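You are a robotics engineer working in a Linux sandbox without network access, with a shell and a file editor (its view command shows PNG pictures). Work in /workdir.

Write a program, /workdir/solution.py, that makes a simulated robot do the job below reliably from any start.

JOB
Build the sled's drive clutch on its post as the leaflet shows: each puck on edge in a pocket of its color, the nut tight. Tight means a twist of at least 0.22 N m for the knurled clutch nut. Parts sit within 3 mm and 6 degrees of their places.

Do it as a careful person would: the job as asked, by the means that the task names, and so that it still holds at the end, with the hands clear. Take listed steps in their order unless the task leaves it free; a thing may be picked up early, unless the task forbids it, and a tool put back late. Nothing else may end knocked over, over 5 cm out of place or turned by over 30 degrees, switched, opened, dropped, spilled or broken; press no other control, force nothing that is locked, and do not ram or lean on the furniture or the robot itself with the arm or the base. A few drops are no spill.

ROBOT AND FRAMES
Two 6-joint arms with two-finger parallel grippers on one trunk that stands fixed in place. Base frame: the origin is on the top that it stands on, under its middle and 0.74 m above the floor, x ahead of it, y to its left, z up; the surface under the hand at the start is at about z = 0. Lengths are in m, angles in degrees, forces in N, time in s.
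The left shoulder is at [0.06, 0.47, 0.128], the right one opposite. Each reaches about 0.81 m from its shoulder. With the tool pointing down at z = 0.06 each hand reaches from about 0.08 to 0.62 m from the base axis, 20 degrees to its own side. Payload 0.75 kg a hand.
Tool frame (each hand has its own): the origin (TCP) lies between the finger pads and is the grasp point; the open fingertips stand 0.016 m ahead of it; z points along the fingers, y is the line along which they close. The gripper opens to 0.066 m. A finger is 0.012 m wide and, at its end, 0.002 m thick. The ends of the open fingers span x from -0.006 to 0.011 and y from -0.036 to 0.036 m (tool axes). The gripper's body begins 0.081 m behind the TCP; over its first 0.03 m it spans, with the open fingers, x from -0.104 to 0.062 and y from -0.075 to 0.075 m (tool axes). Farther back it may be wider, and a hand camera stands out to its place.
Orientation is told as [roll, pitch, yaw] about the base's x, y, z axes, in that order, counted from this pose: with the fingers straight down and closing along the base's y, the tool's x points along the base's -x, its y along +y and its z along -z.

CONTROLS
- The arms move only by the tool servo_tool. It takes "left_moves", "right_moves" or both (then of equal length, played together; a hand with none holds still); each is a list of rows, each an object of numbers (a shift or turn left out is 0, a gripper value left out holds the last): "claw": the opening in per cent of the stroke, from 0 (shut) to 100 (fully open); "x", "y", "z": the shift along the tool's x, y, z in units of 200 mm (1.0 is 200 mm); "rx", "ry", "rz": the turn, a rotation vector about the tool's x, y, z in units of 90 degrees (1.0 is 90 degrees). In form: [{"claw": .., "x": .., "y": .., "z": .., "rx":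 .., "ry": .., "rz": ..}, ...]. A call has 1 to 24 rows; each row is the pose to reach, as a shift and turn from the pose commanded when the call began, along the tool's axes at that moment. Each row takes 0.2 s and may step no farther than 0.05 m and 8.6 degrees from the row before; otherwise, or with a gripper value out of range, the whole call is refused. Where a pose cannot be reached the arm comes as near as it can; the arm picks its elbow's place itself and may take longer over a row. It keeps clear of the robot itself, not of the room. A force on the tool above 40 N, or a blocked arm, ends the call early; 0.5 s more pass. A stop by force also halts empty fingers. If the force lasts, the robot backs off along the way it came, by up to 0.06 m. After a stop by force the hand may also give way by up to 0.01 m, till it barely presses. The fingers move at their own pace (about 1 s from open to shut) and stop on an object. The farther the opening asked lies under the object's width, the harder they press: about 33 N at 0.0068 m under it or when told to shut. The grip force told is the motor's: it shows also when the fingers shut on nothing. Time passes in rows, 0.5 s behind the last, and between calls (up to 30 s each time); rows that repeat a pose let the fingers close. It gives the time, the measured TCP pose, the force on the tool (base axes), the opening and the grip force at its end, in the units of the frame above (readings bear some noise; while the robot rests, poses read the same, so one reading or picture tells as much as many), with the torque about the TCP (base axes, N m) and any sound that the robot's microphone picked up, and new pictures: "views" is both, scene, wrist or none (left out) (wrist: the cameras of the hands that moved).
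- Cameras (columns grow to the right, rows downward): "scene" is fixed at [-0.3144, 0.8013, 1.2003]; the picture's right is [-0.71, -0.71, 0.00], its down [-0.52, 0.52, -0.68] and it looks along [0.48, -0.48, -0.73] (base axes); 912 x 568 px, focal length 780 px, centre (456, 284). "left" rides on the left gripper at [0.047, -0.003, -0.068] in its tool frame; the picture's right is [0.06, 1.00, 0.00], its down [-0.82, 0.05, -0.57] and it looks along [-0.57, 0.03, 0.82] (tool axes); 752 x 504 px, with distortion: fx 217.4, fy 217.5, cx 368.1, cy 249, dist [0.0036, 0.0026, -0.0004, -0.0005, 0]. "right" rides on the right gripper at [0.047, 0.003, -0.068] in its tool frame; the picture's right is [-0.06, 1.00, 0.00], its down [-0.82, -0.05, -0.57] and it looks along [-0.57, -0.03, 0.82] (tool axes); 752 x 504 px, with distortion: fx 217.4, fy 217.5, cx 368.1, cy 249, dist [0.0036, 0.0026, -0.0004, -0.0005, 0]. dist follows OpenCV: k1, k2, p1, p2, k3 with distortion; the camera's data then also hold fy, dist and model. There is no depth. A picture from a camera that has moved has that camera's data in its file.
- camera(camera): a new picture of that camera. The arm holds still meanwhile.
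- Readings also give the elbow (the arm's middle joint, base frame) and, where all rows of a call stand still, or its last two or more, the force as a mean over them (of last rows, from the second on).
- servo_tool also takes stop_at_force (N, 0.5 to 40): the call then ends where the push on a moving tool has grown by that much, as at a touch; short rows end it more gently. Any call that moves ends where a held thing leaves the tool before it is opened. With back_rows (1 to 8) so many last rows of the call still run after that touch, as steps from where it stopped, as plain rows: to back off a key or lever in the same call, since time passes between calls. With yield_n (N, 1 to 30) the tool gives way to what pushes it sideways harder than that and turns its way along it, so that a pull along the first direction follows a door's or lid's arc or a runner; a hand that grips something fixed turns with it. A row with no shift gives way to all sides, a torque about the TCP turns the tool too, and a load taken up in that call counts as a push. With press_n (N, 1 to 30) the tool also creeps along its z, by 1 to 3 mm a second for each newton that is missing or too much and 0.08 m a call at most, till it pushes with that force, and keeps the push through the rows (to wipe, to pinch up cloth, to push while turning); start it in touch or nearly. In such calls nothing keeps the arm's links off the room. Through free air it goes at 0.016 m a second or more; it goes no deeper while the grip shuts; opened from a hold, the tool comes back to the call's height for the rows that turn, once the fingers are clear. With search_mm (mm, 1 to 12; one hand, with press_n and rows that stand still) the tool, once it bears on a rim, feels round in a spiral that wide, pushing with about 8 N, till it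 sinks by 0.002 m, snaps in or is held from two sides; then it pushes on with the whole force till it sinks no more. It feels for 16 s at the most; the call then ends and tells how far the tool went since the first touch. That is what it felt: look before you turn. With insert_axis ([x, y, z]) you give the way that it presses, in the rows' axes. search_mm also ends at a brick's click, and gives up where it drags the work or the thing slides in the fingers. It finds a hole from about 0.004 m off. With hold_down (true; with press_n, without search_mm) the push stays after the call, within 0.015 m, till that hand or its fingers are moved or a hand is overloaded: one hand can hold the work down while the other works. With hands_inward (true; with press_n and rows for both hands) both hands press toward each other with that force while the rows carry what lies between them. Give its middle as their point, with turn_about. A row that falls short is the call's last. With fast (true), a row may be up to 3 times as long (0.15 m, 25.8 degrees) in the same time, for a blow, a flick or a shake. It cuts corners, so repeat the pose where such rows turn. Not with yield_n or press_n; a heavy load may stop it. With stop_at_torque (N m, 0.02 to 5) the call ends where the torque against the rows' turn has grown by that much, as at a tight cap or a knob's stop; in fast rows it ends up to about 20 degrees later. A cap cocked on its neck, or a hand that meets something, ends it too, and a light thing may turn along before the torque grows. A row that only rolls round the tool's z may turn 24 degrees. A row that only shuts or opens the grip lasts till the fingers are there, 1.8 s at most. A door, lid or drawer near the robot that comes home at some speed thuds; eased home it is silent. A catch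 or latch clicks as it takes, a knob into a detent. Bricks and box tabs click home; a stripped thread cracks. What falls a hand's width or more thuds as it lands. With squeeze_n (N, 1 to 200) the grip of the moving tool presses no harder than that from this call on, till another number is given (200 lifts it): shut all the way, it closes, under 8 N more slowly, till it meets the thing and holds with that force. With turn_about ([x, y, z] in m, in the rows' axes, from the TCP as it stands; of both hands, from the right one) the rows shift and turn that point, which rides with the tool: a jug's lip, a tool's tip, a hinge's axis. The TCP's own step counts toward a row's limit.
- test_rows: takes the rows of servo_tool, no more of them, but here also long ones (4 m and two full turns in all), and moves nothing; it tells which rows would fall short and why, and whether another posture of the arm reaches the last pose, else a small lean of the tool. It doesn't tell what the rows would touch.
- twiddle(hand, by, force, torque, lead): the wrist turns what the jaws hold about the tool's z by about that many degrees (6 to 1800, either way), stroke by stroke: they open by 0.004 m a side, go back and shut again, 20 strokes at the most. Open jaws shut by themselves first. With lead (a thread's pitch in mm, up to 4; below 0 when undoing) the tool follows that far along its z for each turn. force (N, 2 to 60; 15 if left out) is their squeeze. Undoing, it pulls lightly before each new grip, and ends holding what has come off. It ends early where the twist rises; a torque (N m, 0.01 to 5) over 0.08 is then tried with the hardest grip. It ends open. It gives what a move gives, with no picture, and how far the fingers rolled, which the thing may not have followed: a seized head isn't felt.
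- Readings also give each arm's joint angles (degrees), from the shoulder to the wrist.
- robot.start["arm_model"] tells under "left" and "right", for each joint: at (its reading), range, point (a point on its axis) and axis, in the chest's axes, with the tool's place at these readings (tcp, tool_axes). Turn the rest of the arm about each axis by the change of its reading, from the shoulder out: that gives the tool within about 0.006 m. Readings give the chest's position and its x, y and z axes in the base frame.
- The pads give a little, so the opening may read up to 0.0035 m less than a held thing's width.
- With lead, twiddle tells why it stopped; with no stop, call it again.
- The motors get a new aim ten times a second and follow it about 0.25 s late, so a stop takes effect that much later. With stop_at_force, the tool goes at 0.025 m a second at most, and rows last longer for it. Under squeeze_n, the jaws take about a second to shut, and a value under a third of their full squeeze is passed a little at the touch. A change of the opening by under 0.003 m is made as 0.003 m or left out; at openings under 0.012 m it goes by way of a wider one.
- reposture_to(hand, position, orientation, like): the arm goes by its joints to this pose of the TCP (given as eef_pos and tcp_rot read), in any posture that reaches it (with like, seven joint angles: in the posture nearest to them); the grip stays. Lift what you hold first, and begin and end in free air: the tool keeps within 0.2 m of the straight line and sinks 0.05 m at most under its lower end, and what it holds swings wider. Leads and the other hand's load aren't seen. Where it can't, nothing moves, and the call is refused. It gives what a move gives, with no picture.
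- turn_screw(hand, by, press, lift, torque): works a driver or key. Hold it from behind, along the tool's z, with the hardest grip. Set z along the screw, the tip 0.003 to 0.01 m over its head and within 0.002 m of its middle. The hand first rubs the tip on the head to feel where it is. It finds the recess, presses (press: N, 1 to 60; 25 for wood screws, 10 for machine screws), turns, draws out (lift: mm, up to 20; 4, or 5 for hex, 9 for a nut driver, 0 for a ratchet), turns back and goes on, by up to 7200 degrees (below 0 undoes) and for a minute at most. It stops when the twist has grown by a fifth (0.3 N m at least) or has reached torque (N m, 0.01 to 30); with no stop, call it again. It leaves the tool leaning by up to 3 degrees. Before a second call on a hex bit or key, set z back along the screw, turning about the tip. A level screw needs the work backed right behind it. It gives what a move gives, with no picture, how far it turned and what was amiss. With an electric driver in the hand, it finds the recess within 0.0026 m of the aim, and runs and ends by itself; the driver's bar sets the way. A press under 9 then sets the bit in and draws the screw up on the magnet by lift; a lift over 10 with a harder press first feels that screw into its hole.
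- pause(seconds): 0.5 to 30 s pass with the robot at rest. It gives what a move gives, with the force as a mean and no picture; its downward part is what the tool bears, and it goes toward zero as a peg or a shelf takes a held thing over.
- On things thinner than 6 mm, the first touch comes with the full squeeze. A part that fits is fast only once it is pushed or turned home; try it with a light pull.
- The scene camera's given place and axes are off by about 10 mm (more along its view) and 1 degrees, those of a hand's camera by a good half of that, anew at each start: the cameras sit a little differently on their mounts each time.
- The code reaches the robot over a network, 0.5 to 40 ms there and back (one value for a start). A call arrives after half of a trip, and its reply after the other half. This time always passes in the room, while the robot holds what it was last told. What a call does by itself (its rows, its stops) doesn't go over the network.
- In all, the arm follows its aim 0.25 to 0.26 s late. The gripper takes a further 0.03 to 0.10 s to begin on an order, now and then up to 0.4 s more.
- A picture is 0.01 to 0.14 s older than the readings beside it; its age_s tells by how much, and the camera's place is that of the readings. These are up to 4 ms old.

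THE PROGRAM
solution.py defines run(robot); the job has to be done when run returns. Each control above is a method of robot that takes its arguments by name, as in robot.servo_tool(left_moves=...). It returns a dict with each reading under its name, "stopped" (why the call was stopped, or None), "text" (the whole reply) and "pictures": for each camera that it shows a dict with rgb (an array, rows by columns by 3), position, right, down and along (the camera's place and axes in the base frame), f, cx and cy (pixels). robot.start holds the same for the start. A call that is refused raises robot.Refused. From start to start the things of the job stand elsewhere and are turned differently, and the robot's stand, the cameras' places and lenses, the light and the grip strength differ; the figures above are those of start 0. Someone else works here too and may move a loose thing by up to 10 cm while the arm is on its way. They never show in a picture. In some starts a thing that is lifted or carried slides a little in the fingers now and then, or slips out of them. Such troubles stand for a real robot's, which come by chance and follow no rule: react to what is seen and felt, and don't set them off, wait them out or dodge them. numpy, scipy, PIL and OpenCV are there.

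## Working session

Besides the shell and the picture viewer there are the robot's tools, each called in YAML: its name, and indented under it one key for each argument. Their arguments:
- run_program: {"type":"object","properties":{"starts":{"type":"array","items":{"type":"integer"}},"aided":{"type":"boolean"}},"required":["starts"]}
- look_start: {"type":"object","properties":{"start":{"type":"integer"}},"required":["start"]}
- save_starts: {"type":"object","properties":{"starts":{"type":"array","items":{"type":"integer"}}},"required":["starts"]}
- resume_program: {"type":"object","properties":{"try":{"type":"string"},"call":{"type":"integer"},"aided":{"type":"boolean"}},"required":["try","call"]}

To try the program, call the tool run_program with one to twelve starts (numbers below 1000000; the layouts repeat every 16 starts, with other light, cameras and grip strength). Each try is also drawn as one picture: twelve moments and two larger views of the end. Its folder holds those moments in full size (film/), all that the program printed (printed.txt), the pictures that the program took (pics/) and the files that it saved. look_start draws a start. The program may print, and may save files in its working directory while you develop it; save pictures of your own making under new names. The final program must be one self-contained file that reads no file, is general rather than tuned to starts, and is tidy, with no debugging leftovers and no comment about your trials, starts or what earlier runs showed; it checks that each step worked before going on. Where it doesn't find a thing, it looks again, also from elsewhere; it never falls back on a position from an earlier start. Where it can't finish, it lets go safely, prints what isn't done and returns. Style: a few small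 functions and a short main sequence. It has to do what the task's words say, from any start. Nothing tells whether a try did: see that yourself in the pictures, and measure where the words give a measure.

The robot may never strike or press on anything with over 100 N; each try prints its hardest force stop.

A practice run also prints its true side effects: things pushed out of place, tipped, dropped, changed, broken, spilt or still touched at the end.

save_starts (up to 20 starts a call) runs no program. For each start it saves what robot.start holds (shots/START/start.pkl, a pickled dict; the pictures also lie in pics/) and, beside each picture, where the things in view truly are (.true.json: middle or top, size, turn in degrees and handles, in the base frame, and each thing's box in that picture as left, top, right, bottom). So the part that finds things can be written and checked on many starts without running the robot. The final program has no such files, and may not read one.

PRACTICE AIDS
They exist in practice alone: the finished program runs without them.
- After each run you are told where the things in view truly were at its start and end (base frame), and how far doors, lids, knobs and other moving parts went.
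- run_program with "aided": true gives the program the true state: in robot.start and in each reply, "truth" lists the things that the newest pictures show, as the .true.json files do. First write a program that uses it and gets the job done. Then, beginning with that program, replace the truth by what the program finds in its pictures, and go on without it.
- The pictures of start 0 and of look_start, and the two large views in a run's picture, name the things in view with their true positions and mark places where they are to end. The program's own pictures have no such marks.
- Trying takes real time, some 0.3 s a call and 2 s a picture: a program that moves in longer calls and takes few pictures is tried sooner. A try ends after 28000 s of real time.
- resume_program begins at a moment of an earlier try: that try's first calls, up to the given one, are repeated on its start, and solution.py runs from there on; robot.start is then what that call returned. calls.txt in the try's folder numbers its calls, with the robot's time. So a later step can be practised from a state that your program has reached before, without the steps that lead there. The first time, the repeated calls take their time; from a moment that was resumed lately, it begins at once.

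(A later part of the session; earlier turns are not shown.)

```bash
cd /workdir; cat dev/src/60_build.py
```

```text
# ---------------------------------------------------------------- building

class Step:
    """A part's way into the clutch: its place there, the rim that it must pass and how low the fingertips may go."""

    def __init__(self, part, seat, rim, lowest=0, pocket=None):
        self.part, self.seat, self.rim, self.lowest = part, seat * MM, rim * MM, lowest * MM
        self.place = pose(UP * self.seat)
        if part in PUCKS:
            self.place = about(2, 60 * DEG * pocket) @ pose((PUCK_ORBIT, 0, self.seat)) @ about(0, np.pi / 2)


STEPS = [Step(BUSHING, 36, 132, 63), Step(WHITE_WASHER, 58, 132, 121), Step(SHEAVE, 62, 132),
         Step(SEAT, 80, 113, 102), Step(SPRING, 84, 113, 96), Step(SEAT, 108, 113),
         *[Step(PUCKS[pocket % 2], 94, 105, 93.5, pocket) for pocket in range(6)],
         Step(COLLAR, 112.5, 132), Step(COVER, 116, 132), Step(STEEL_WASHER, 132, 153, 133), Step(NUT, 149, 153)]
SHEAVE_SEAT, NUT_SEAT, PITCH = STEPS[2].seat, 136 * MM, 2 * MM
OVER_POST = 0.172
WRIST_END = 160 * DEG
TIGHT, TIGHT_ENOUGH = 0.36, 0.28      # N m as read at the wrist, whose own friction takes up to 0.05 of it


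def find_pockets(bench, view, covers):
    """Turns the post's frame so that the sheave's red pockets lie on its x axis and at 120 and 240 degrees."""
    degrees = np.arange(360)
    ring = carry(bench.post.place, circle(0.0635, SHEAVE_SEAT + POCKET[1, 2], degrees * DEG))
    kind = view.colours(ring)[0]
    seen = (kind >= 0) & ~hidden(view, ring, covers)
    pattern = 1.0 * ((degrees + 11) % 120 < 23) - ((degrees + 71) % 120 < 23)
    turns = np.arange(-60, 60)
    misfit = [np.sum(abs(np.roll(pattern, turn) - (kind == RED) + (kind == BLUE))[seen]) for turn in turns]
    bench.post.place = bench.post.place @ about(2, np.median(turns[misfit < np.min(misfit) + 3]) * DEG)


def sight_stack(bench, view, height, doubt):
    """Measures where the post's axis is at this height, and how the sheave's pockets are turned."""
    parts, held = [thing.part for thing in bench.mounted], bench.left.held
    pieces = [(POST.outline, np.eye(4))]
    pieces += [(thing.part.outline, thing.place) for thing in bench.mounted if thing.part not in (SEAT, SPRING) + PUCKS]
    if SHEAVE in parts:
        pieces += [(lambda eye: box_outline(POCKET, eye), pose(UP * SHEAVE_SEAT, UP * 60 * DEG * k)) for k in range(6)]
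    covers = bench.stack + ([(held.part, view.hand @ held.place)] if held else [])
    if SHEAVE in parts and COVER not in parts and doubt > 2 * MM:
        find_pockets(bench, view, covers)
    guess, outline = bench.post.place, joined(pieces)
    step = max(0.7 * MM, doubt / 12)
    shift = best_shift(view, outline, guess, grid((doubt, step), (doubt, step), (doubt / 2, 3 * step)), covers)[0]
    place, match = fit(view, outline, guess, raised(guess, height), [doubt] * 3 + [doubt * 2] * 2 + [3 * DEG], shift, covers)
    LOG("stack", view, place, match, height)
    if match < 0.3:
        raise Mishap("the post doesn't show clearly")
    bench.post.place = pose(carry(place, UP * height) - UP * height) @ about(2, np.arctan2(place[1, 0], place[0, 0]))
    return Thing(POST, place)


def study_post(bench):
    """Looks at the post from all sides, to correct the left arm's readings where they matter most."""
    arm = bench.left
    for turn, lean, back in ((0, 20, 0.01), (-130, 0, 0.02), (-60, 15, 0.01), (60, 15, 0.01), (130, 0, 0.02), (0, 0, 0)):
        yaw = arm.bearing(bench.post.spot) + turn * DEG
        hand = hand_pose(bench.post.spot + circle(-back, OVER_POST, yaw), yaw, lean * DEG)
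        if arm.reaches(hand):
            bench.travel(arm, hand, FULL_OPENING)
            view = bench.intact = arm.look()
            arm.note(view, sight_stack(bench, view, 0.12, 0.02), 0, POST)
            arm.calibrate()
            bench.post.place = pose(carry(arm.hand @ inv(view.hand), bench.post.place[:3, 3] + UP * 0.12) - UP * 0.12)


def yaw_for(bench, step):
    """The hand's yaw for a step: with a puck it faces the post, or away from it where the wrist can't."""
    spot = carry(bench.post.place, step.place[:3, 3])
    if step.part not in PUCKS:
        return bench.left.bearing(spot)
    inward = np.arctan2(*(bench.post.spot - spot)[1::-1])
    return inward + np.pi * (np.cos(inward - bench.left.bearing(spot)) < np.cos(WRIST_END - 5 * DEG))


def holding_at(bench, step, yaw, height, beyond=0.0):
    """The hand's pose that holds the part over its place at this height, or a little beyond it."""
    held = bench.left.held
    position = carry(bench.post.place, step.place[:3, 3] + UP * (height - step.seat)) + circle(beyond, 0, yaw)
    if held.part in PUCKS:
        return hand_pose(position, yaw) @ pose(-held.place[:3, 3])
    heading = -held.place[0, :3]
    return pose(position) @ about(2, yaw - np.arctan2(heading[1], heading[0])) @ inv(held.place)


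def bring_to_rim(bench, step, at):
    """Lines the held part up over the rim, by a look from above and another from close by."""
    arm, is_ring = bench.left, step.part not in PUCKS
    for height, beyond, doubt in ((OVER_POST, 0.03 * (is_ring and not step.part.wide), 6 * MM), (step.rim + 6 * MM, 0, 1.5 * MM)):
        if height == OVER_POST:
            bench.travel(arm, at(height + 8 * MM, beyond))
        arm.move(at(OVER_POST, beyond), at(height, beyond), step=6 * MM)
        view = arm.look()
        if is_ring or height == OVER_POST:
            check_hold(arm, view)
        if is_ring and not -10 * DEG < righting(arm.held)[0] < 28 * DEG:
            raise Mishap(f"the {step.part.name} has swung in the fingers")
        if not step.part.wide:
            sight_stack(bench, view, step.rim, doubt)
        LOG("sighted", bench, view, arm.held, step)
    arc = (step.rim - arm.shoulder[2]) / norm((bench.post.spot - arm.shoulder)[:2])     # of the dip that follows
    arm.settle(at(step.rim + 5 * MM, -8 * MM * arc * is_ring), 0.5 * MM)
    LOG("settled", bench, arm, arm.held, step)


def lowest_height(bench, step, at, overshoot):
    """To which the held part is lowered: to just under its seat, unless the fingertips would meet something first."""
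    return max(step.seat - overshoot, step.lowest - at(0)[2, 3] + bench.post.place[2, 3])


def thread(bench, step, at):
    """Lowers the held ring over the rim and down the post. A thin one would bind in the fingers, so it slides down."""
    arm = bench.left
    bring_to_rim(bench, step, at)
    before, lowest = arm.held.place, lowest_height(bench, step, at, 3 * MM)
    entered = at(max(lowest, step.rim - (20 if step.part.wide else 11) * MM))
    arm.dip_to(entered)
    view = arm.look()
    LOG("through", bench, view, arm.held, step)
    check_hold(arm, view, 15, bench.stack[:1])
    most_swing = (30 if step.part is STEEL_WASHER else 9) * DEG      # that washer is led to its seat, which levels it
    if angle_between(arm.held.place[:3, 2], before[:3, 2]) > most_swing or arm.hand[2, 3] > entered[2, 3] + 8 * MM:
        raise Mishap(f"the {step.part.name} has caught on the post")
    arm.held.place = before
    if lowest < step.rim - 14 * MM:
        arm.move(at(lowest), step=4 * MM, touching=True)
    LOG("low", bench, arm, arm.held, step)
    if arm.hand[2, 3] > at(max(lowest, step.seat) + 8 * MM)[2, 3]:
        raise Mishap(f"the {step.part.name} doesn't go down")
    let_go(arm, 0.013, OVER_POST + 0.01)


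def sink_puck(bench, step, at):
    """Lowers the held puck into its pocket and lets go of it; if it meets the pocket's wall, it is lined up again."""
    arm = bench.left
    for _ in range(4):
        bring_to_rim(bench, step, at)
        lowest = lowest_height(bench, step, at, MM)
        arm.dip_to(at(lowest))
        LOG("low", bench, arm, arm.held, step)
        if arm.hand[2, 3] < at(max(lowest + 2 * MM, step.seat + 5 * MM))[2, 3]:
            return let_go(arm, 9 * MM, OVER_POST)
        arm.move(at(OVER_POST), step=8 * MM)
    raise Mishap(f"the {step.part.name} doesn't go into its pocket")


def shows_last_part(bench, view):
    """Whether a view shows the part that was mounted last in its place."""
    with suppress(Mishap):
        sight_stack(bench, view, 0.12, 5 * MM)
    *covers, (part, seat) = bench.stack
    spread = [2 * MM, 2 * MM, (0.5 if part in PUCKS else 2) * MM] + [3 * DEG] * 3
    seen = Thing(part, *fit(view, part.outline, seat, pose(seat[:3, 3]), spread, covers=covers))
    LOG("seated", view, seen, seat, seen.place, seen.match)
    doubtful = part is COLLAR or colour_share(view, seen, covers) < 0.4     # the rims under the collar are like its own
    shows = seen.match > (0.56 if doubtful else 0.42)
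    if part is WHITE_WASHER:        # it is faint against the post's disc or lost in its glare, but hides the bushing
        glare = np.mean(sample(view.image, view.project(carry(seat, circle(0.026, 0, TURNS)))) > 235)
        shows = seen.match > 0.25 * (1 - glare) and colour_share(view, Thing(*covers[-1]), covers[:1]) < 0.15
    return shows and norm((seen.place - seat)[:3, 3]) < 3.5 * MM and angle_between(seen.place[:3, 2], seat[:3, 2]) < 9 * DEG


def is_seated(bench, step, sunk=0.0):
    """Looks from a few sides whether a part lies in its place, and if so counts it as mounted."""
    arm, rank = bench.left, STEPS.index(step)
    bench.mounted[rank:] = [Thing(step.part, raised(step.place, -sunk))]
    turns, back = ((90, -90, 65, -65), 0.04) if step.part in PUCKS else ((0, 40, -40), 0)   # a puck shows by its face
    for yaw in yaw_for(bench, step) + np.array(turns) * DEG:
        hand = arm.within_reach(hand_pose(bench.clutch[-1].spot + circle(-back, OVER_POST, yaw), yaw))
        if arm.reaches(hand, -DEG):
            bench.travel(arm, hand, FULL_OPENING)
            view = arm.look()
            if shows_last_part(bench, view):
                bench.intact = view
                return True
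    del bench.mounted[rank:]
    return False


def mount(bench, step):
    """Puts a part in its place. One that went astray over the post may be there already."""
    del bench.mounted[STEPS.index(step):]
    astray = bench.handled is step.part and bench.lacks(step.part)
    if astray and norm(bench.lost_at - bench.post.spot) < 0.1 and is_seated(bench, step):
        return
    fetch(bench, step.part)
    (sink_puck if step.part in PUCKS else thread)(bench, step, partial(holding_at, bench, step, yaw_for(bench, step)))
    if not is_seated(bench, step):
        raise Mishap(f"the {step.part.name} isn't in its place")


def grip_nut(bench, nut):
    """Winds the open hand back over the nut and takes it anew, with the wrist's axis on the post's."""
    arm, height = bench.left, nut.place[2, 3] + 5 * MM
    yaw = arm.bearing(bench.post.spot) + WRIST_END
    hand = hand_pose(bench.post.place[:3, 3] + UP * height, yaw) @ pose((TIPS[0, 3], 0, 0))
    arm.move(raised(arm.hand, OVER_POST + 5 * MM - arm.hand[2, 3]), raised(hand, OVER_POST + 5 * MM - height), claw=0.058)
    arm.move(hand, step=5 * MM)
    arm.settle(hand, 0.8 * MM)
    if not closes_on(arm, nut):
        raise Mishap("the nut isn't between the fingers")


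def turn_nut(arm, nut, snug):
    """One stroke, till the nut is tight, the fingers slip or the wrist is at its end; gives the twists read."""
    start, twists = (arm.hand @ inv(TIPS))[:2, 3], [0.0]
    while (arm.command[5] < WRIST_END - 5 * DEG and np.mean(twists[-2:]) < TIGHT
           and sum(twist > 0.22 for twist in twists) < 12 and norm((arm.hand @ inv(TIPS))[:2, 3] - start) < 8 * MM):
        stride = min((5 if snug or max(twists[-4:]) > 0.13 else 30) * DEG, WRIST_END - arm.command[5])
        arm.roll_by(stride)
        twists.append(arm.reply["left_wrist_torque"][2])
        nut.place = pose(UP * max(NUT_SEAT, nut.place[2, 3] - PITCH * stride / (2 * np.pi)))
    LOG("stroke", arm, twists, start)
    return twists


def tighten(bench, step):
    """Screws the nut down. A weak grip slips before the twist is ample; then several strokes must show enough."""
    arm, nut, highest = bench.left, bench.mounted[-1], [0.0]
    for _ in range(18):
        grip_nut(bench, nut)
        twists = turn_nut(arm, nut, highest[-1] > 0.2)
        highest.append(np.mean(sorted(twists)[-2:]))
        let_go(arm, 0.02, OVER_POST)
        if np.mean(twists[-2:]) >= TIGHT or sum(twist > TIGHT_ENOUGH for twist in highest) == 4:
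            if is_seated(bench, step, step.seat - NUT_SEAT):
                return
            raise Trouble("the nut is tight before it is down")
    raise Trouble("the nut doesn't get tight")


# ---------------------------------------------------------------- the job

def free_hands(bench):
    """After a mishap: lifts the busy hand and sets down what it still holds."""
    arm = bench.busy
    bench.lost_at = arm.hand[:3, 3] * (1, 1, 0)
    bench.left.reset()
    bench.right.reset()
    if not arm.holds:
        arm.held = None
        arm.set_jaws(arm.opening + 0.013)
    arm.move(arm.within_reach(raised(arm.hand, max(0.0, CARRY_HEIGHT - arm.hand[2, 3]))), step=8 * MM)
    if arm.held:
        with suppress(Mishap):
            check_hold(arm, arm.look())
        set_aside(bench, arm)


def persist(bench, action, *details):
    """Does one step of the job; after a mishap it frees the hands and begins that step again."""
    for attempt in range(20):
        try:
            if attempt:
                free_hands(bench)
            return action(bench, *details)
        except (Mishap, bench.left.robot.Refused) as mishap:
            print(f"Mishap: {mishap}")
            LOG("MISHAP", mishap)
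    raise Trouble("a step went wrong again and again")


def withdraw(bench):
    bench.park(bench.left)
    bench.park(bench.right)


def run(robot):
    bench = Bench(robot)
    try:
        for action in (Bench.survey, study_post, clear_around_post):
            persist(bench, action)
        build(bench)
        print("The clutch is built and its nut is tight.")
    except Trouble as trouble:
        undone = [step.part.name for step in STEPS[len(bench.mounted):]] + ["tightening the nut"]
        print(f"Stopped, because {trouble}. Not done: {', '.join(undone)}.")
        with suppress(Trouble):
            persist(bench, free_hands)
    with suppress(Trouble):
        persist(bench, withdraw)


def build(bench):
    for step in STEPS[len(bench.mounted):]:
        LOG("checkpoint", bench, len(bench.mounted))
        persist(bench, mount, step)
    LOG("checkpoint", bench, len(bench.mounted))
    persist(bench, tighten, STEPS[-1])
```

```bash
cd /workdir; cat dev/src/50_handle.py; cat dev/src/40_bench.py
```

```text
# ---------------------------------------------------------------- picking up and putting down

HOVER = 0.03          # of the fingertips over a part, for the last look
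ENOUGH_ROOM = 8 * MM
ANY_LEAN = (0, 10, 20, 30)
STEEP_LEANS = np.arange(-45, 71) * DEG     # for setting right what lies askew


def jaws_for(thing):
    return min(FULL_OPENING, thing.width + 0.02)


def corner(hand):
    """How far the lower corners of the fingertips lie under their middle."""
    return abs(hand[2, 0]) * 5 * MM


def lies_low(bench, thing):
    """Whether it is a thin ring on the table, with at most its rim on the rail's foot."""
    beside_rail = abs(carry(inv(bench.rail), thing.spot)[1]) > 0.02
    return thing.part in THIN_RINGS and not thing.askew and thing.middle[2] < (2 if beside_rail else 0.6) * RAIL_TOP


def meets_rail(bench, thing, yaw):
    """Whether the fingertips would meet the ridges of the rail under a thin ring."""
    on_rail = thing.part in THIN_RINGS and not thing.askew and not lies_low(bench, thing)
    return on_rail and thing.part.radius * abs(circle(1, 0, yaw) @ bench.rail[:3, 0]) < 18 * MM


def grip_pose(bench, thing, yaw, lean):
    """A thing that lies askew is taken across its waist; a thin ring on the table with the fingertips on the table."""
    bottom, top = thing.heights
    hand = hand_pose(thing.spot + UP * (top - thing.part.depth), yaw, lean)
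    if thing.askew:
        hand = hand_pose(carry(thing.place, UP * thing.part.waist), yaw, lean) @ pose(UP * 6 * MM)
        return raised(hand, max(0.0, bottom + corner(hand) + MM - hand[2, 3]))
    if thing.part in THIN_RINGS:
        return raised(hand, bottom + corner(hand) - hand[2, 3] if lies_low(bench, thing) else corner(hand) / 2)
    return hand


def over(thing, hand, height):
    """The hand's pose, raised till the fingertips are this high over the thing."""
    return raised(hand, max(thing.part.depth, thing.heights[1] - hand[2, 3]) + height)


def grip_yaw(thing, wanted):
    """The nearest yaw that suits: any for what lies flat, a puck on edge by its faces, all else across its axis."""
    x, y = thing.place[:2, 2]
    if np.hypot(x, y) < np.sin(8 * DEG):
        return wanted
    yaw = np.arctan2(y, x) + np.pi / 2 * (not thing.askew)
    return yaw + np.pi * np.round((wanted - yaw) / np.pi)


def righting(held):
    """The hand's lean at which a held part is tipped the least, and how awkward it is to set it down so."""
    x, _, z = held.place[:3, 2]
    cost = 60 * held.part.tilt(-x * np.sin(STEEP_LEANS) - z * np.cos(STEEP_LEANS)) + 20 * STEEP_LEANS ** 2
    return STEEP_LEANS[np.argmin(cost)], cost.min()


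def failures(arm, hand):
    """How often a grip here has failed before; twice counts one that was turned the same way."""
    return sum(1 + (angle_between(tried[:3, 0], hand[:3, 0]) < 25 * DEG)
               for tried in arm.failed if norm((tried - hand)[:3, 3]) < 0.03)


def best_grip(bench, arm, thing, leans, finished=False):
    """The room at the best grip of a thing (below 0 if there is none), and the hand's yaw and lean for it."""
    options, bearing = [(-1.0, -1.0, -1.0, 0.0, 0.0)], arm.bearing(thing.spot)
    obstacles = bench.obstacles(thing, finished)
    if clearance(thing.spot[None], bench.wood) > 0:
        obstacles = np.vstack([obstacles, bench.wood])
    for yaw in {grip_yaw(thing, bearing + turn * DEG) for turn in range(-150, 151, 10)}:
        if meets_rail(bench, thing, yaw):
            continue
        for lean in np.array(range(-40, 41, 10) if thing.askew else leans) * DEG:
            hand = grip_pose(bench, thing, yaw, lean)
            if arm.reaches(hand, 8 * DEG) and arm.reaches(over(thing, hand, HOVER)):
                room = min(0.02, room_for(arm, hand, jaws_for(thing), obstacles)) - 7 * MM * failures(arm, hand)
                strain = 12 * abs(lean) + 2 * abs(yaw - bearing) + 30 * max(0, 40 * DEG - arm.joints_for(hand)[2])
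                strain += thing.askew and righting(Thing(thing.part, inv(hand) @ thing.place))[1]
                options.append((min(room, ENOUGH_ROOM), room - strain * MM, room, yaw, lean))
    return max(options)[2:]


def look_closely(bench, arm, thing):
    """Measures anew where a thing is and how it lies."""
    view, part = arm.look(), thing.part
    seen = measure(view, part, thing.place, 0.02, 0.012, bench.stack)
    if seen.match < 0.6 or seen.askew:
        other = identify(view, part, [thing.spot, thing.spot + UP * thing.heights[0]], 0.02, bench.stack)
        seen = other if merit(view, other, bench.stack) > merit(view, seen, bench.stack) + 0.05 else seen
    LOG("seen", view, seen)
    as_expected = seen.match > 0.45 and not seen.askew and norm(seen.middle - thing.middle) < 0.012
    if not (as_expected or merit(view, seen, bench.stack) > 0.45 or is_plausible(view, seen)):
        bench.miss(thing, "isn't where it was")
    thing.place = seen.place
    if part.reversible and seen.place[2, 2] < 0:
        thing.place = seen.place @ pose(UP * 2 * part.middle) @ about(0, np.pi)


def pick_up(bench, arm, thing, leans):
    """Takes a thing after a close look at it, unless that look calls for another plan; tells whether it did."""
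    room, yaw, lean = best_grip(bench, arm, thing, leans)
    if room < 0:
        bench.miss(thing, "has no room around it")
    arm.failed.append(grip_pose(bench, thing, yaw, lean))
    bench.travel(arm, over(thing, arm.failed[-1], HOVER), jaws_for(thing))
    expected = copy(thing)
    look_closely(bench, arm, thing)
    lies_otherwise = thing.askew != expected.askew or lies_low(bench, thing) != lies_low(bench, expected)
    if lies_otherwise or norm(thing.spot - expected.spot) > 0.015 or abs(grip_yaw(thing, yaw) - yaw) > 0.2:
        arm.failed.pop()
        return False
    grip = grip_pose(bench, thing, grip_yaw(thing, yaw), lean)
    arm.move(over(thing, grip, 0), step=8 * MM)
    arm.settle(over(thing, grip, 0), 1.2 * MM)
    if lies_low(bench, thing):
        arm.touch_down(grip, 4 * MM)
    else:
        arm.lower_to(grip)
    if not closes_on(arm, thing):
        bench.miss(thing, "isn't between the fingers")
    arm.held, arm.grip, bench.handled = Thing(thing.part, inv(arm.hand) @ thing.place), arm.opening, thing.part
    arm.held.place[1, 3] -= arm.held.middle[1]
    LOG("gripped", arm, arm.held)
    bench.things.remove(thing)
    arm.failed.pop()
    arm.move(raised(grip, HOVER), step=8 * MM)
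    return True


def closes_on(arm, thing):
    arm.set_jaws(0)
    return abs(arm.opening - thing.width + 1.2 * MM) < 3.5 * MM


def check_hold(arm, view, most_swing=90, covers=()):
    """Measures anew how the part sits in the fingers: it may have slid, or swung about the line between them."""
    held, part, fits = arm.held, arm.held.part, []
    view, frame = view.showing(part), view.hand @ pose(held.middle)
    shifts = grid((8 * MM, 0.7 * MM), (0, 1), (15 * MM, MM)) @ view.hand[:3, :3].T
    for swing in sorted(range(-most_swing, most_swing + 1, 15), key=abs):
        guess = frame @ about(1, swing * DEG) @ inv(frame) @ view.hand @ held.place
        place, match = fit(view, part.outline, guess, frame, [4 * MM, 0.7 * MM, 4 * MM, DEG, 5 * DEG, DEG],
                           best_shift(view, part.outline, guess, shifts, covers, toll=25)[0], covers)
        fits.append(Thing(part, place, match))
        fits[-1].match -= (swing != 0) * (0.06 + 0.1 * is_side_on(view, fits[-1]))
        if fits[0].match > 0.5 or abs(held.place[1, 2]) > 0.5:
            break
    seen = max(fits, key=lambda thing: thing.match)
    LOG("held", view, held, seen.place, seen.match)
    if seen.match < (0.15 if part in PUCKS else 0.28) or not arm.holds:     # a puck fades into its pocket's colour
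        raise Mishap(f"the {part.name} doesn't show in the fingers")
    held.place = inv(view.hand) @ seen.place


def let_go(arm, margin, height):
    """Opens the fingers by a margin and lifts them to a height."""
    if arm.loaded:
        arm.bias = np.zeros(6)
    arm.follow([arm.joints], touching=True)
    arm.set_jaws(arm.opening + margin)
    arm.held = None
    arm.move(arm.within_reach(raised(arm.hand, max(0.0, height - arm.hand[2, 3]))), step=8 * MM)


def set_down_pose(held, spot, yaw, lean):
    """The hand's pose at which the held part, or else the hand, first meets the table at this spot."""
    hand = hand_pose(spot, yaw, lean)
    bottom = Thing(held.part, hand @ held.place).heights[0]
    return raised(hand, -min(bottom, -corner(hand), carry(hand, GRIPPER)[:, 2].min() - 5 * MM))


def free_spot(bench, arm):
    """A hand pose that sets the held part right on clear table, where the left hand can take it at any later time."""
    held, obstacles = arm.held, np.vstack([bench.obstacles(finished=True), bench.wood])
    leans = (0, 20 * DEG) if abs(held.place[1, 2]) > 0.5 else righting(held)[:1]
    spots = grid((0.18, 0.015), (0.42, 0.015), (0, 1)) + (0.27, 0.26, 0)
    effort = np.max([abs(norm(spots - each.shoulder * (1, 1, 0), axis=1) - 0.37) for each in (arm, bench.left)], 0)
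    for spot in spots[np.argsort(effort + 0.1 * norm(spots - bench.post.spot, axis=1) * (arm is bench.left))]:
        if clearance(spot[None] - UP, obstacles, 1) < held.part.radius + 0.03:
            continue
        for turn, lean in product(sorted(range(-150, 151, 30), key=abs), leans):
            hand = set_down_pose(held, spot, arm.bearing(spot) + turn * DEG, lean)
            thing = Thing(held.part, hand @ held.place)
            if (arm.reaches(hand, 15 * DEG) and arm.reaches(raised(hand, 0.1))
                    and room_for(arm, hand, arm.opening + 0.02, obstacles) > 2 * ENOUGH_ROOM
                    and best_grip(bench, bench.left, thing, leans_for(held.part)[:3], True)[0] > 2 * ENOUGH_ROOM):
                return hand
    raise Trouble(f"no free spot for the {held.part.name}")


def set_aside(bench, arm):
    hand = free_spot(bench, arm)
    bench.travel(arm, raised(hand, 0.025))
    arm.touch_down(hand, 7 * MM)
    LOG("aside", arm, arm.held, hand)
    thing = Thing(arm.held.part, arm.hand @ arm.held.place)
    thing.place = raised(thing.place, -thing.heights[0])
    let_go(arm, 0.014, thing.heights[1] + HOVER)
    bench.things.append(thing)


def bring_near(bench, thing):
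    """Sets a thing right within the left hand's reach, with whichever hand has room and needs to lean the least."""
    def ease(arm):
        room, _, lean = best_grip(bench, arm, thing, ANY_LEAN)
        return min(room, 0.012), -abs(lean)
    arm = max((bench.left, bench.right), key=ease)
    if pick_up(bench, arm, thing, ANY_LEAN):
        set_aside(bench, arm)


def leans_for(part):
    return (0,) if part in (NUT, SHEAVE) + THIN_RINGS else ANY_LEAN if part in PUCKS else (0, 10, 20)


def fetch(bench, part):
    """Gets a part of this kind into the left hand, the way it goes into the clutch."""
    bench.find_missing()
    for _ in range(9):
        thing = max((thing for thing in bench.things if thing.part is part), key=lambda thing: thing.spot[1])
        if thing.askew or best_grip(bench, bench.left, thing, leans_for(part))[0] < ENOUGH_ROOM:
            bring_near(bench, thing)
        elif pick_up(bench, bench.left, thing, leans_for(part)):
            return
    raise Mishap(f"the {part.name} can't be brought into the left hand")


def clear_around_post(bench):
    """Moves away the parts that the growing clutch would wall in."""
    bench.find_missing()
    for thing in 3 * [thing for thing in bench.things if thing.part not in (POST, BUSHING, WHITE_WASHER, SHEAVE)]:
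        if thing in bench.things and all(best_grip(bench, arm, thing, ANY_LEAN, True)[0] < ENOUGH_ROOM
                                         for arm in (bench.left, bench.right)):
            bring_near(bench, thing)


# ---------------------------------------------------------------- the bench

CARRY_HEIGHT = 0.2
STOCK = {POST: 1, BUSHING: 1, WHITE_WASHER: 1, SHEAVE: 1, SEAT: 2, SPRING: 1, RED_PUCK: 3, BLUE_PUCK: 3, COLLAR: 1,
         COVER: 1, STEEL_WASHER: 1, NUT: 1}
SURVEY = {"left": [(0.20, 0.50, 0), (0.40, 0.50, 15), (0.38, 0.20, 15), (0.28, 0.18, 0), (0.15, 0.18, 0)],  # x, y, lean
          "right": [(0.38, -0.36, 25), (0.38, -0.15, 15), (0.28, -0.13, 0), (0.15, -0.18, 0), (0.27, -0.36, 0)]}
KEEP_OUT = [(0, 0, 0.055, 0.05), (0, 0, 0.045, 1), (0.06, 0.47, 0.11, 0.03), (0.06, -0.47, 0.11, 0.03),    # the robot
            (0.3, -5.59, 5, 0.24)]        # all to the right of what is surveyed, where the idler's axle stands


def block(xs, ys, depths):
    """Points that fill a box in the hand's frame (mm); depths count back from the fingertips."""
    ticks = [np.linspace(low, high, 1 + int(np.ceil((high - low) / 16))) for low, high in (xs, ys, depths)]
    return np.stack(np.meshgrid(*ticks), -1).reshape(-1, 3) * (MM, MM, -MM)


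GRIPPER = np.vstack([block((-28, 22), (-85, 85), (97, 127)), block((-107, -28), (-22, 22), (111, 151)),
                     block((22, 62), (-22, 22), (72, 130)), block((-28, 22), (-22, 22), (143, 216))])
FINGER_BODY = np.vstack([block((-5 - 0.42 * depth, 5 + 0.27 * depth), (0, 2 + 0.5 * depth), (depth, depth))
                         for depth in range(0, 81, 16)])


def posts(cells, radius, top):
    return np.c_[cells[:, :2], np.tile((radius, top), (len(cells), 1))]


def clearance(points, obstacles, most=0.05):
    """How far these points keep from obstacles, which are upright cylinders: x, y, radius and top."""
    extent = most + obstacles[:, 2] + norm(np.ptp(points[:, :2], axis=0))
    near = obstacles[norm(obstacles[:, :2] - points[0, :2], axis=1) < extent]
    beside = np.hypot(points[:, :1] - near[:, 0], points[:, 1:2] - near[:, 1]) - near[:, 2]
    return np.maximum(beside, points[:, 2:] - near[:, 3]).min(initial=most)


def room_for(arm, hand, opening, obstacles):
    """The clearance of the gripper, the arm and the fingers in this pose; the fingers may pass closer."""
    fingers = np.vstack([finger_points(FINGER_BODY, opening, side) for side in (-1, 1)])
    return min(clearance(carry(hand, GRIPPER), obstacles), clearance(carry(hand, fingers), obstacles) + 0.012,
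               clearance(arm.forearm(hand), obstacles + (0, 0, 0.03, 0.03)))


class Bench:
    """The two arms and what is known of the things around them."""

    def __init__(self, robot):
        self.left, self.right = Arm(robot, "left"), Arm(robot, "right")
        self.busy = self.left                  # the arm that last set out
        self.things = []                       # the post and the parts that are still loose
        self.mounted = []                      # the parts on the post, placed in its frame
        self.lost_at = None                    # where a part may last have gone astray
        self.handled = None                    # the kind of part that was picked up last
        self.intact = None                     # the last view of the post with all in order
        self.missed = []                       # things that a close look didn't find
        self.fixtures = np.array(KEEP_OUT)
        self.wood = np.zeros((0, 4))
        self.rail = np.eye(4)                  # the rail under the thin rings, which runs along this pose's x
        self.front = 0.42                      # up to this x, no leaflet is in a raised hand's way

    @property
    def post(self):
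        return next(thing for thing in self.things if thing.part is POST)

    @property
    def clutch(self):
        """The parts on the post, placed in the base frame."""
        return [Thing(thing.part, self.post.place @ thing.place) for thing in self.mounted]

    @property
    def stack(self):
        """The post and all that is on it, as (part, pose) pairs."""
        return [(thing.part, thing.place) for thing in [self.post] + self.clutch]

    def lacks(self, part):
        return sum(thing.part is part for thing in self.things + self.mounted) < STOCK[part]

    def obstacles(self, without=None, finished=False):
        """All that is in a hand's way now, or will be when the clutch is finished."""
        axis = self.post.spot[:2]
        rows = [(*axis, POST.radius, 0.036), (*axis, 12.5 * MM, POST.height)]
        rows += [(*axis, 0.075, 0.12), (*axis, 0.026, 0.137)] * finished
        for thing in self.clutch + self.things:
            if thing.part is SHEAVE and thing is not without:
                bottom, top = thing.heights
                rows += [(*thing.spot[:2], 0.075, bottom + POCKET[1, 2]), (*thing.spot[:2], 0.019, top),
                         posts(thing.spot + circle(0.072, 0, TURNS), 5 * MM, top)]
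            elif thing.part is not POST and thing is not without:
                rows.append((*thing.spot[:2], thing.part.radius, thing.heights[1]))
        return np.vstack([self.fixtures] + rows)

    # ------------------------------------------------------------ getting about

    def travel(self, arm, goal, claw=None):
        """Up, back from the leaflets and the camera's pole, across, and down; the other arm makes way."""
        self.park(self.left if arm is self.right else self.right)
        self.busy = arm
        arm.move(*self.way(arm, goal), goal, claw=claw)

    def way(self, arm, goal):
        def lifted(hand, drawn_in=False):
            x, body = hand[0, 3], carry(hand, GRIPPER)[:, 0]
            shift = max(0, 0.19 - x, 0.08 - body.min()) - max(0, x - self.front, body.max() - self.front - 0.12)
            return arm.within_reach(pose((shift * drawn_in, 0, max(0.0, level - hand[2, 3]))) @ hand)
        start, level = arm.hand, CARRY_HEIGHT + 0.03 * arm.loaded
        if norm((inv(start) @ goal)[:3, 3]) < 0.05 and norm(turn_of(inv(start) @ goal)) < 5 * DEG:
            return []
        descent = [raised(goal, height) for height in np.arange(0.012, level - goal[2, 3], 0.012)[::-1]]
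        return [lifted(start), lifted(start, True), lifted(goal, True), lifted(goal), *descent]

    def park(self, arm):
        rest = hand_pose((0.25, 0.9 * arm.shoulder[1], 0.28), 0)
        if norm(rest[:3, 3] - arm.hand[:3, 3]) > 0.03:
            arm.move(*self.way(arm, rest), rest, claw=FULL_OPENING)

    # ------------------------------------------------------------ looking about

    def survey(self):
        """Looks over the table with both hands, corrects their readings, and maps what stands there."""
        shots = {self.left: [], self.right: []}
        for arm in (self.right, self.left):
            for x, y, lean in SURVEY[arm.side]:
                self.park(self.left if arm is self.right else self.right)
                arm.move(hand_pose((x, y, 0.22), 0, lean * DEG))
                shots[arm].append((arm.picture(), arm.joints))
        self.take_stock(shots)
        self.find_missing()
        self.find_rail()

    def find_rail(self):
        rings = np.array([thing.spot[:2] for thing in self.things if thing.part in THIN_RINGS])
        cells = self.wood[norm(self.wood[:, None, :2] - rings, axis=2).min(1) < 0.04, :2]
        points = np.vstack([rings, cells])
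        x, y = np.linalg.svd(points - points.mean(0))[2][0]
        self.rail = pose((*np.median(rings, 0), 0), UP * np.arctan2(y, x))

    def take_stock(self, shots):
        for arm, taken in shots.items():
            arm.find_mount([picture for picture, _ in taken])
            self.level(arm, taken, 24 * MM)
        self.map_fixtures(shots)
        found = self.level(self.left, shots[self.left], 9 * MM)
        known = {thing.part: thing.spot for thing in self.vote(found)}
        self.things = self.vote(found + self.level(self.right, shots[self.right], 9 * MM, known))
        self.map_fixtures(shots)

    def level(self, arm, shots, rise, known=()):
        """Calibrates an arm by what its pictures show, and gives all that they show."""
        arm.sightings, found = [], []
        for shot in shots:
            view = arm.view_of(*shot)
            for thing in filter(self.is_on_table, find_parts(view, RINGS + PUCKS * (rise < 0.01), rise)):
                found.append((view, thing))
                if thing.match > 0.5 and thing.part in RINGS:
                    arm.note(view, thing, RAIL_TOP * (thing.part in THIN_RINGS), STOCK[thing.part] == 1 and thing.part)
        arm.calibrate(known)
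        return [Thing(thing.part, arm.hand_at(view.joints) @ inv(view.hand) @ thing.place, thing.match)
                for view, thing in found]

    def is_on_table(self, thing):
        """Not so are a leaflet's drawings and the idler's hub."""
        return clearance(thing.spot[None] + UP * 0.02, self.fixtures) > 0.015

    def miss(self, thing, how):
        self.things.remove(thing)
        self.missed.append(thing)
        raise Mishap(f"the {thing.part.name} {how}")

    def add_missing(self, things, thorough):
        """Takes the best of these sightings, but not a known part for another, nor what has failed too often."""
        for thing in sorted(things, key=lambda thing: -thing.match):
            misses = sum(other.part is thing.part and thing.overlaps(other) for other in self.missed)
            taken = any(thing.overlaps(other) if other.part is thing.part else norm(thing.spot - other.spot) < 0.015
                        for other in self.things if other.part is not POST)
            if thing.match > 0.42 and self.lacks(thing.part) and misses < (6 if thorough else 3) and not taken:
                self.things.append(thing)
                LOG("found", thing)

    def look_at(self, spot, thorough):
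        """Looks down on a spot from the nearer hand and adds what was missing; if thorough, also on other parts."""
        arm = self.left if spot[1] > 0 else self.right
        lean = np.clip(1.3 * (spot[0] - 0.2), 0, 28 * DEG)
        hand = arm.within_reach(hand_pose(spot + (-0.25 * np.tan(lean), 0, CARRY_HEIGHT), 0, lean))
        if arm.reaches(hand, -DEG) and room_for(arm, hand, FULL_OPENING, self.fixtures) > 0.02:
            self.travel(arm, hand, FULL_OPENING)
            view = arm.look()
            for thing in self.clutch + [thing for thing in self.things if thing.part is POST or not thorough]:
                view.mask(thing.rims)
            self.add_missing(filter(self.is_on_table, find_parts(view, filter(self.lacks, STOCK), 9 * MM)), thorough)
            for part in filter(self.lacks, STOCK if self.lost_at is not None else ()):
                known = self.obstacles() if part in THIN_RINGS else np.vstack([self.obstacles(), self.wood])
                self.add_missing(find_fallen(view, part, self.fixtures if thorough else known), thorough)

    def look_on_post(self, thorough):
        """Looks from all sides whether the part handled last hangs on the post or lies on top of the clutch."""
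        def is_new(thing):     # the clutch's own rims fit many a ring, but they showed before, too
            now, before = (measure(view, part, thing.place, 3 * MM, 3 * MM, self.stack) for view in (views[0], self.intact))
            LOG("new", views[0], thing, now, before)
            return now.match > before.match + 0.12
        arm, part, foot, views = self.left, self.handled, self.post.spot, []
        mounted = [thing.part for thing in self.mounted]
        floors = (0.12,) if COVER in mounted else (0.079, 0.091, 0.108) if SHEAVE in mounted else (0.028,)
        around = foot + circle(0.047, np.array(floors)[:, None], TURNS[::4]).reshape(-1, 3)
        along = foot + UP * np.arange(floors[0], POST.height, 0.008)[:, None]
        sides = [hand_pose(foot + UP * CARRY_HEIGHT, arm.bearing(foot) + turn * DEG) for turn in (120, -120, 0)]
        for hand in [self.intact.hand] + sides:
            if self.lacks(part):
                self.travel(arm, hand, FULL_OPENING)
                views.append(arm.look())
                found = [identify(views[-1], part, *where, self.stack) for where in ((along, 8 * MM), (around, 0.022))]
                LOG("caught", views[-1], found[0]); LOG("caught", views[-1], found[1])
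                found = [thing for thing in found if merit(views[-1], thing, self.stack) > 0.4 and is_new(thing)]
                self.add_missing(found, thorough)

    def find_missing(self):
        """Looks where a part went astray, or at the table's far side, then ever farther off till none is missing."""
        near = np.array([self.front + 0.1, -0.2, 0]) if self.lost_at is None else self.lost_at
        spots = [np.array([x, y, 0]) for x in (0.13, 0.3, 0.47, 0.64) for y in (-0.5, -0.3, -0.1, 0.1, 0.3, 0.55)]
        spots += [near, np.array([0.04, 0.17, 0]), np.array([0.04, -0.17, 0])]
        looks = [(norm(spot - near), partial(self.look_at, spot)) for spot in spots]
        if self.handled:
            looks.append((norm(self.post.spot - near), self.look_on_post))
        for thorough, (_, look) in product((False, True), sorted(looks, key=lambda pair: pair[0])):
            if any(map(self.lacks, STOCK)):
                look(thorough)
        for part in filter(self.lacks, STOCK):
            raise Trouble(f"the {part.name} can't be found")

    def map_fixtures(self, shots):
        feet, teal, wood = map_table([arm.view_of(*shot) for arm, taken in shots.items() for shot in taken])
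        leaflets = [posts(feet + (back, 0, 0), 8 * MM, min(0.3, 3 * back)) for back in np.arange(0.008, 0.21, 0.016)]
        self.fixtures = np.vstack([KEEP_OUT, posts(teal, 0.012, 0.045), *leaflets])
        for thing in self.things:
            wood = wood[(norm(wood - thing.spot, axis=1) > thing.part.radius + 0.025) | (thing.part.colour != WARM)]
        self.wood = posts(wood, 8 * MM, RAIL_TOP)
        self.front = feet[:, 0].min(initial=0.6) - 0.03

    @staticmethod
    def vote(found):
        """Merges sightings into things; each spot goes to the part that most pictures vouch for."""
        merged, kept = [], []
        for thing in found:
            same = [other for other in found if other.part is thing.part and other.overlaps(thing)]
            if thing.match == max(other.match for other in same):
                merged.append(Thing(thing.part, thing.place, sum(other.match - 0.25 for other in same)))
        for thing in without_rivals(merged):
            if sum(other.part is thing.part for other in kept) < STOCK[thing.part]:
                kept.append(thing)
        return kept
```

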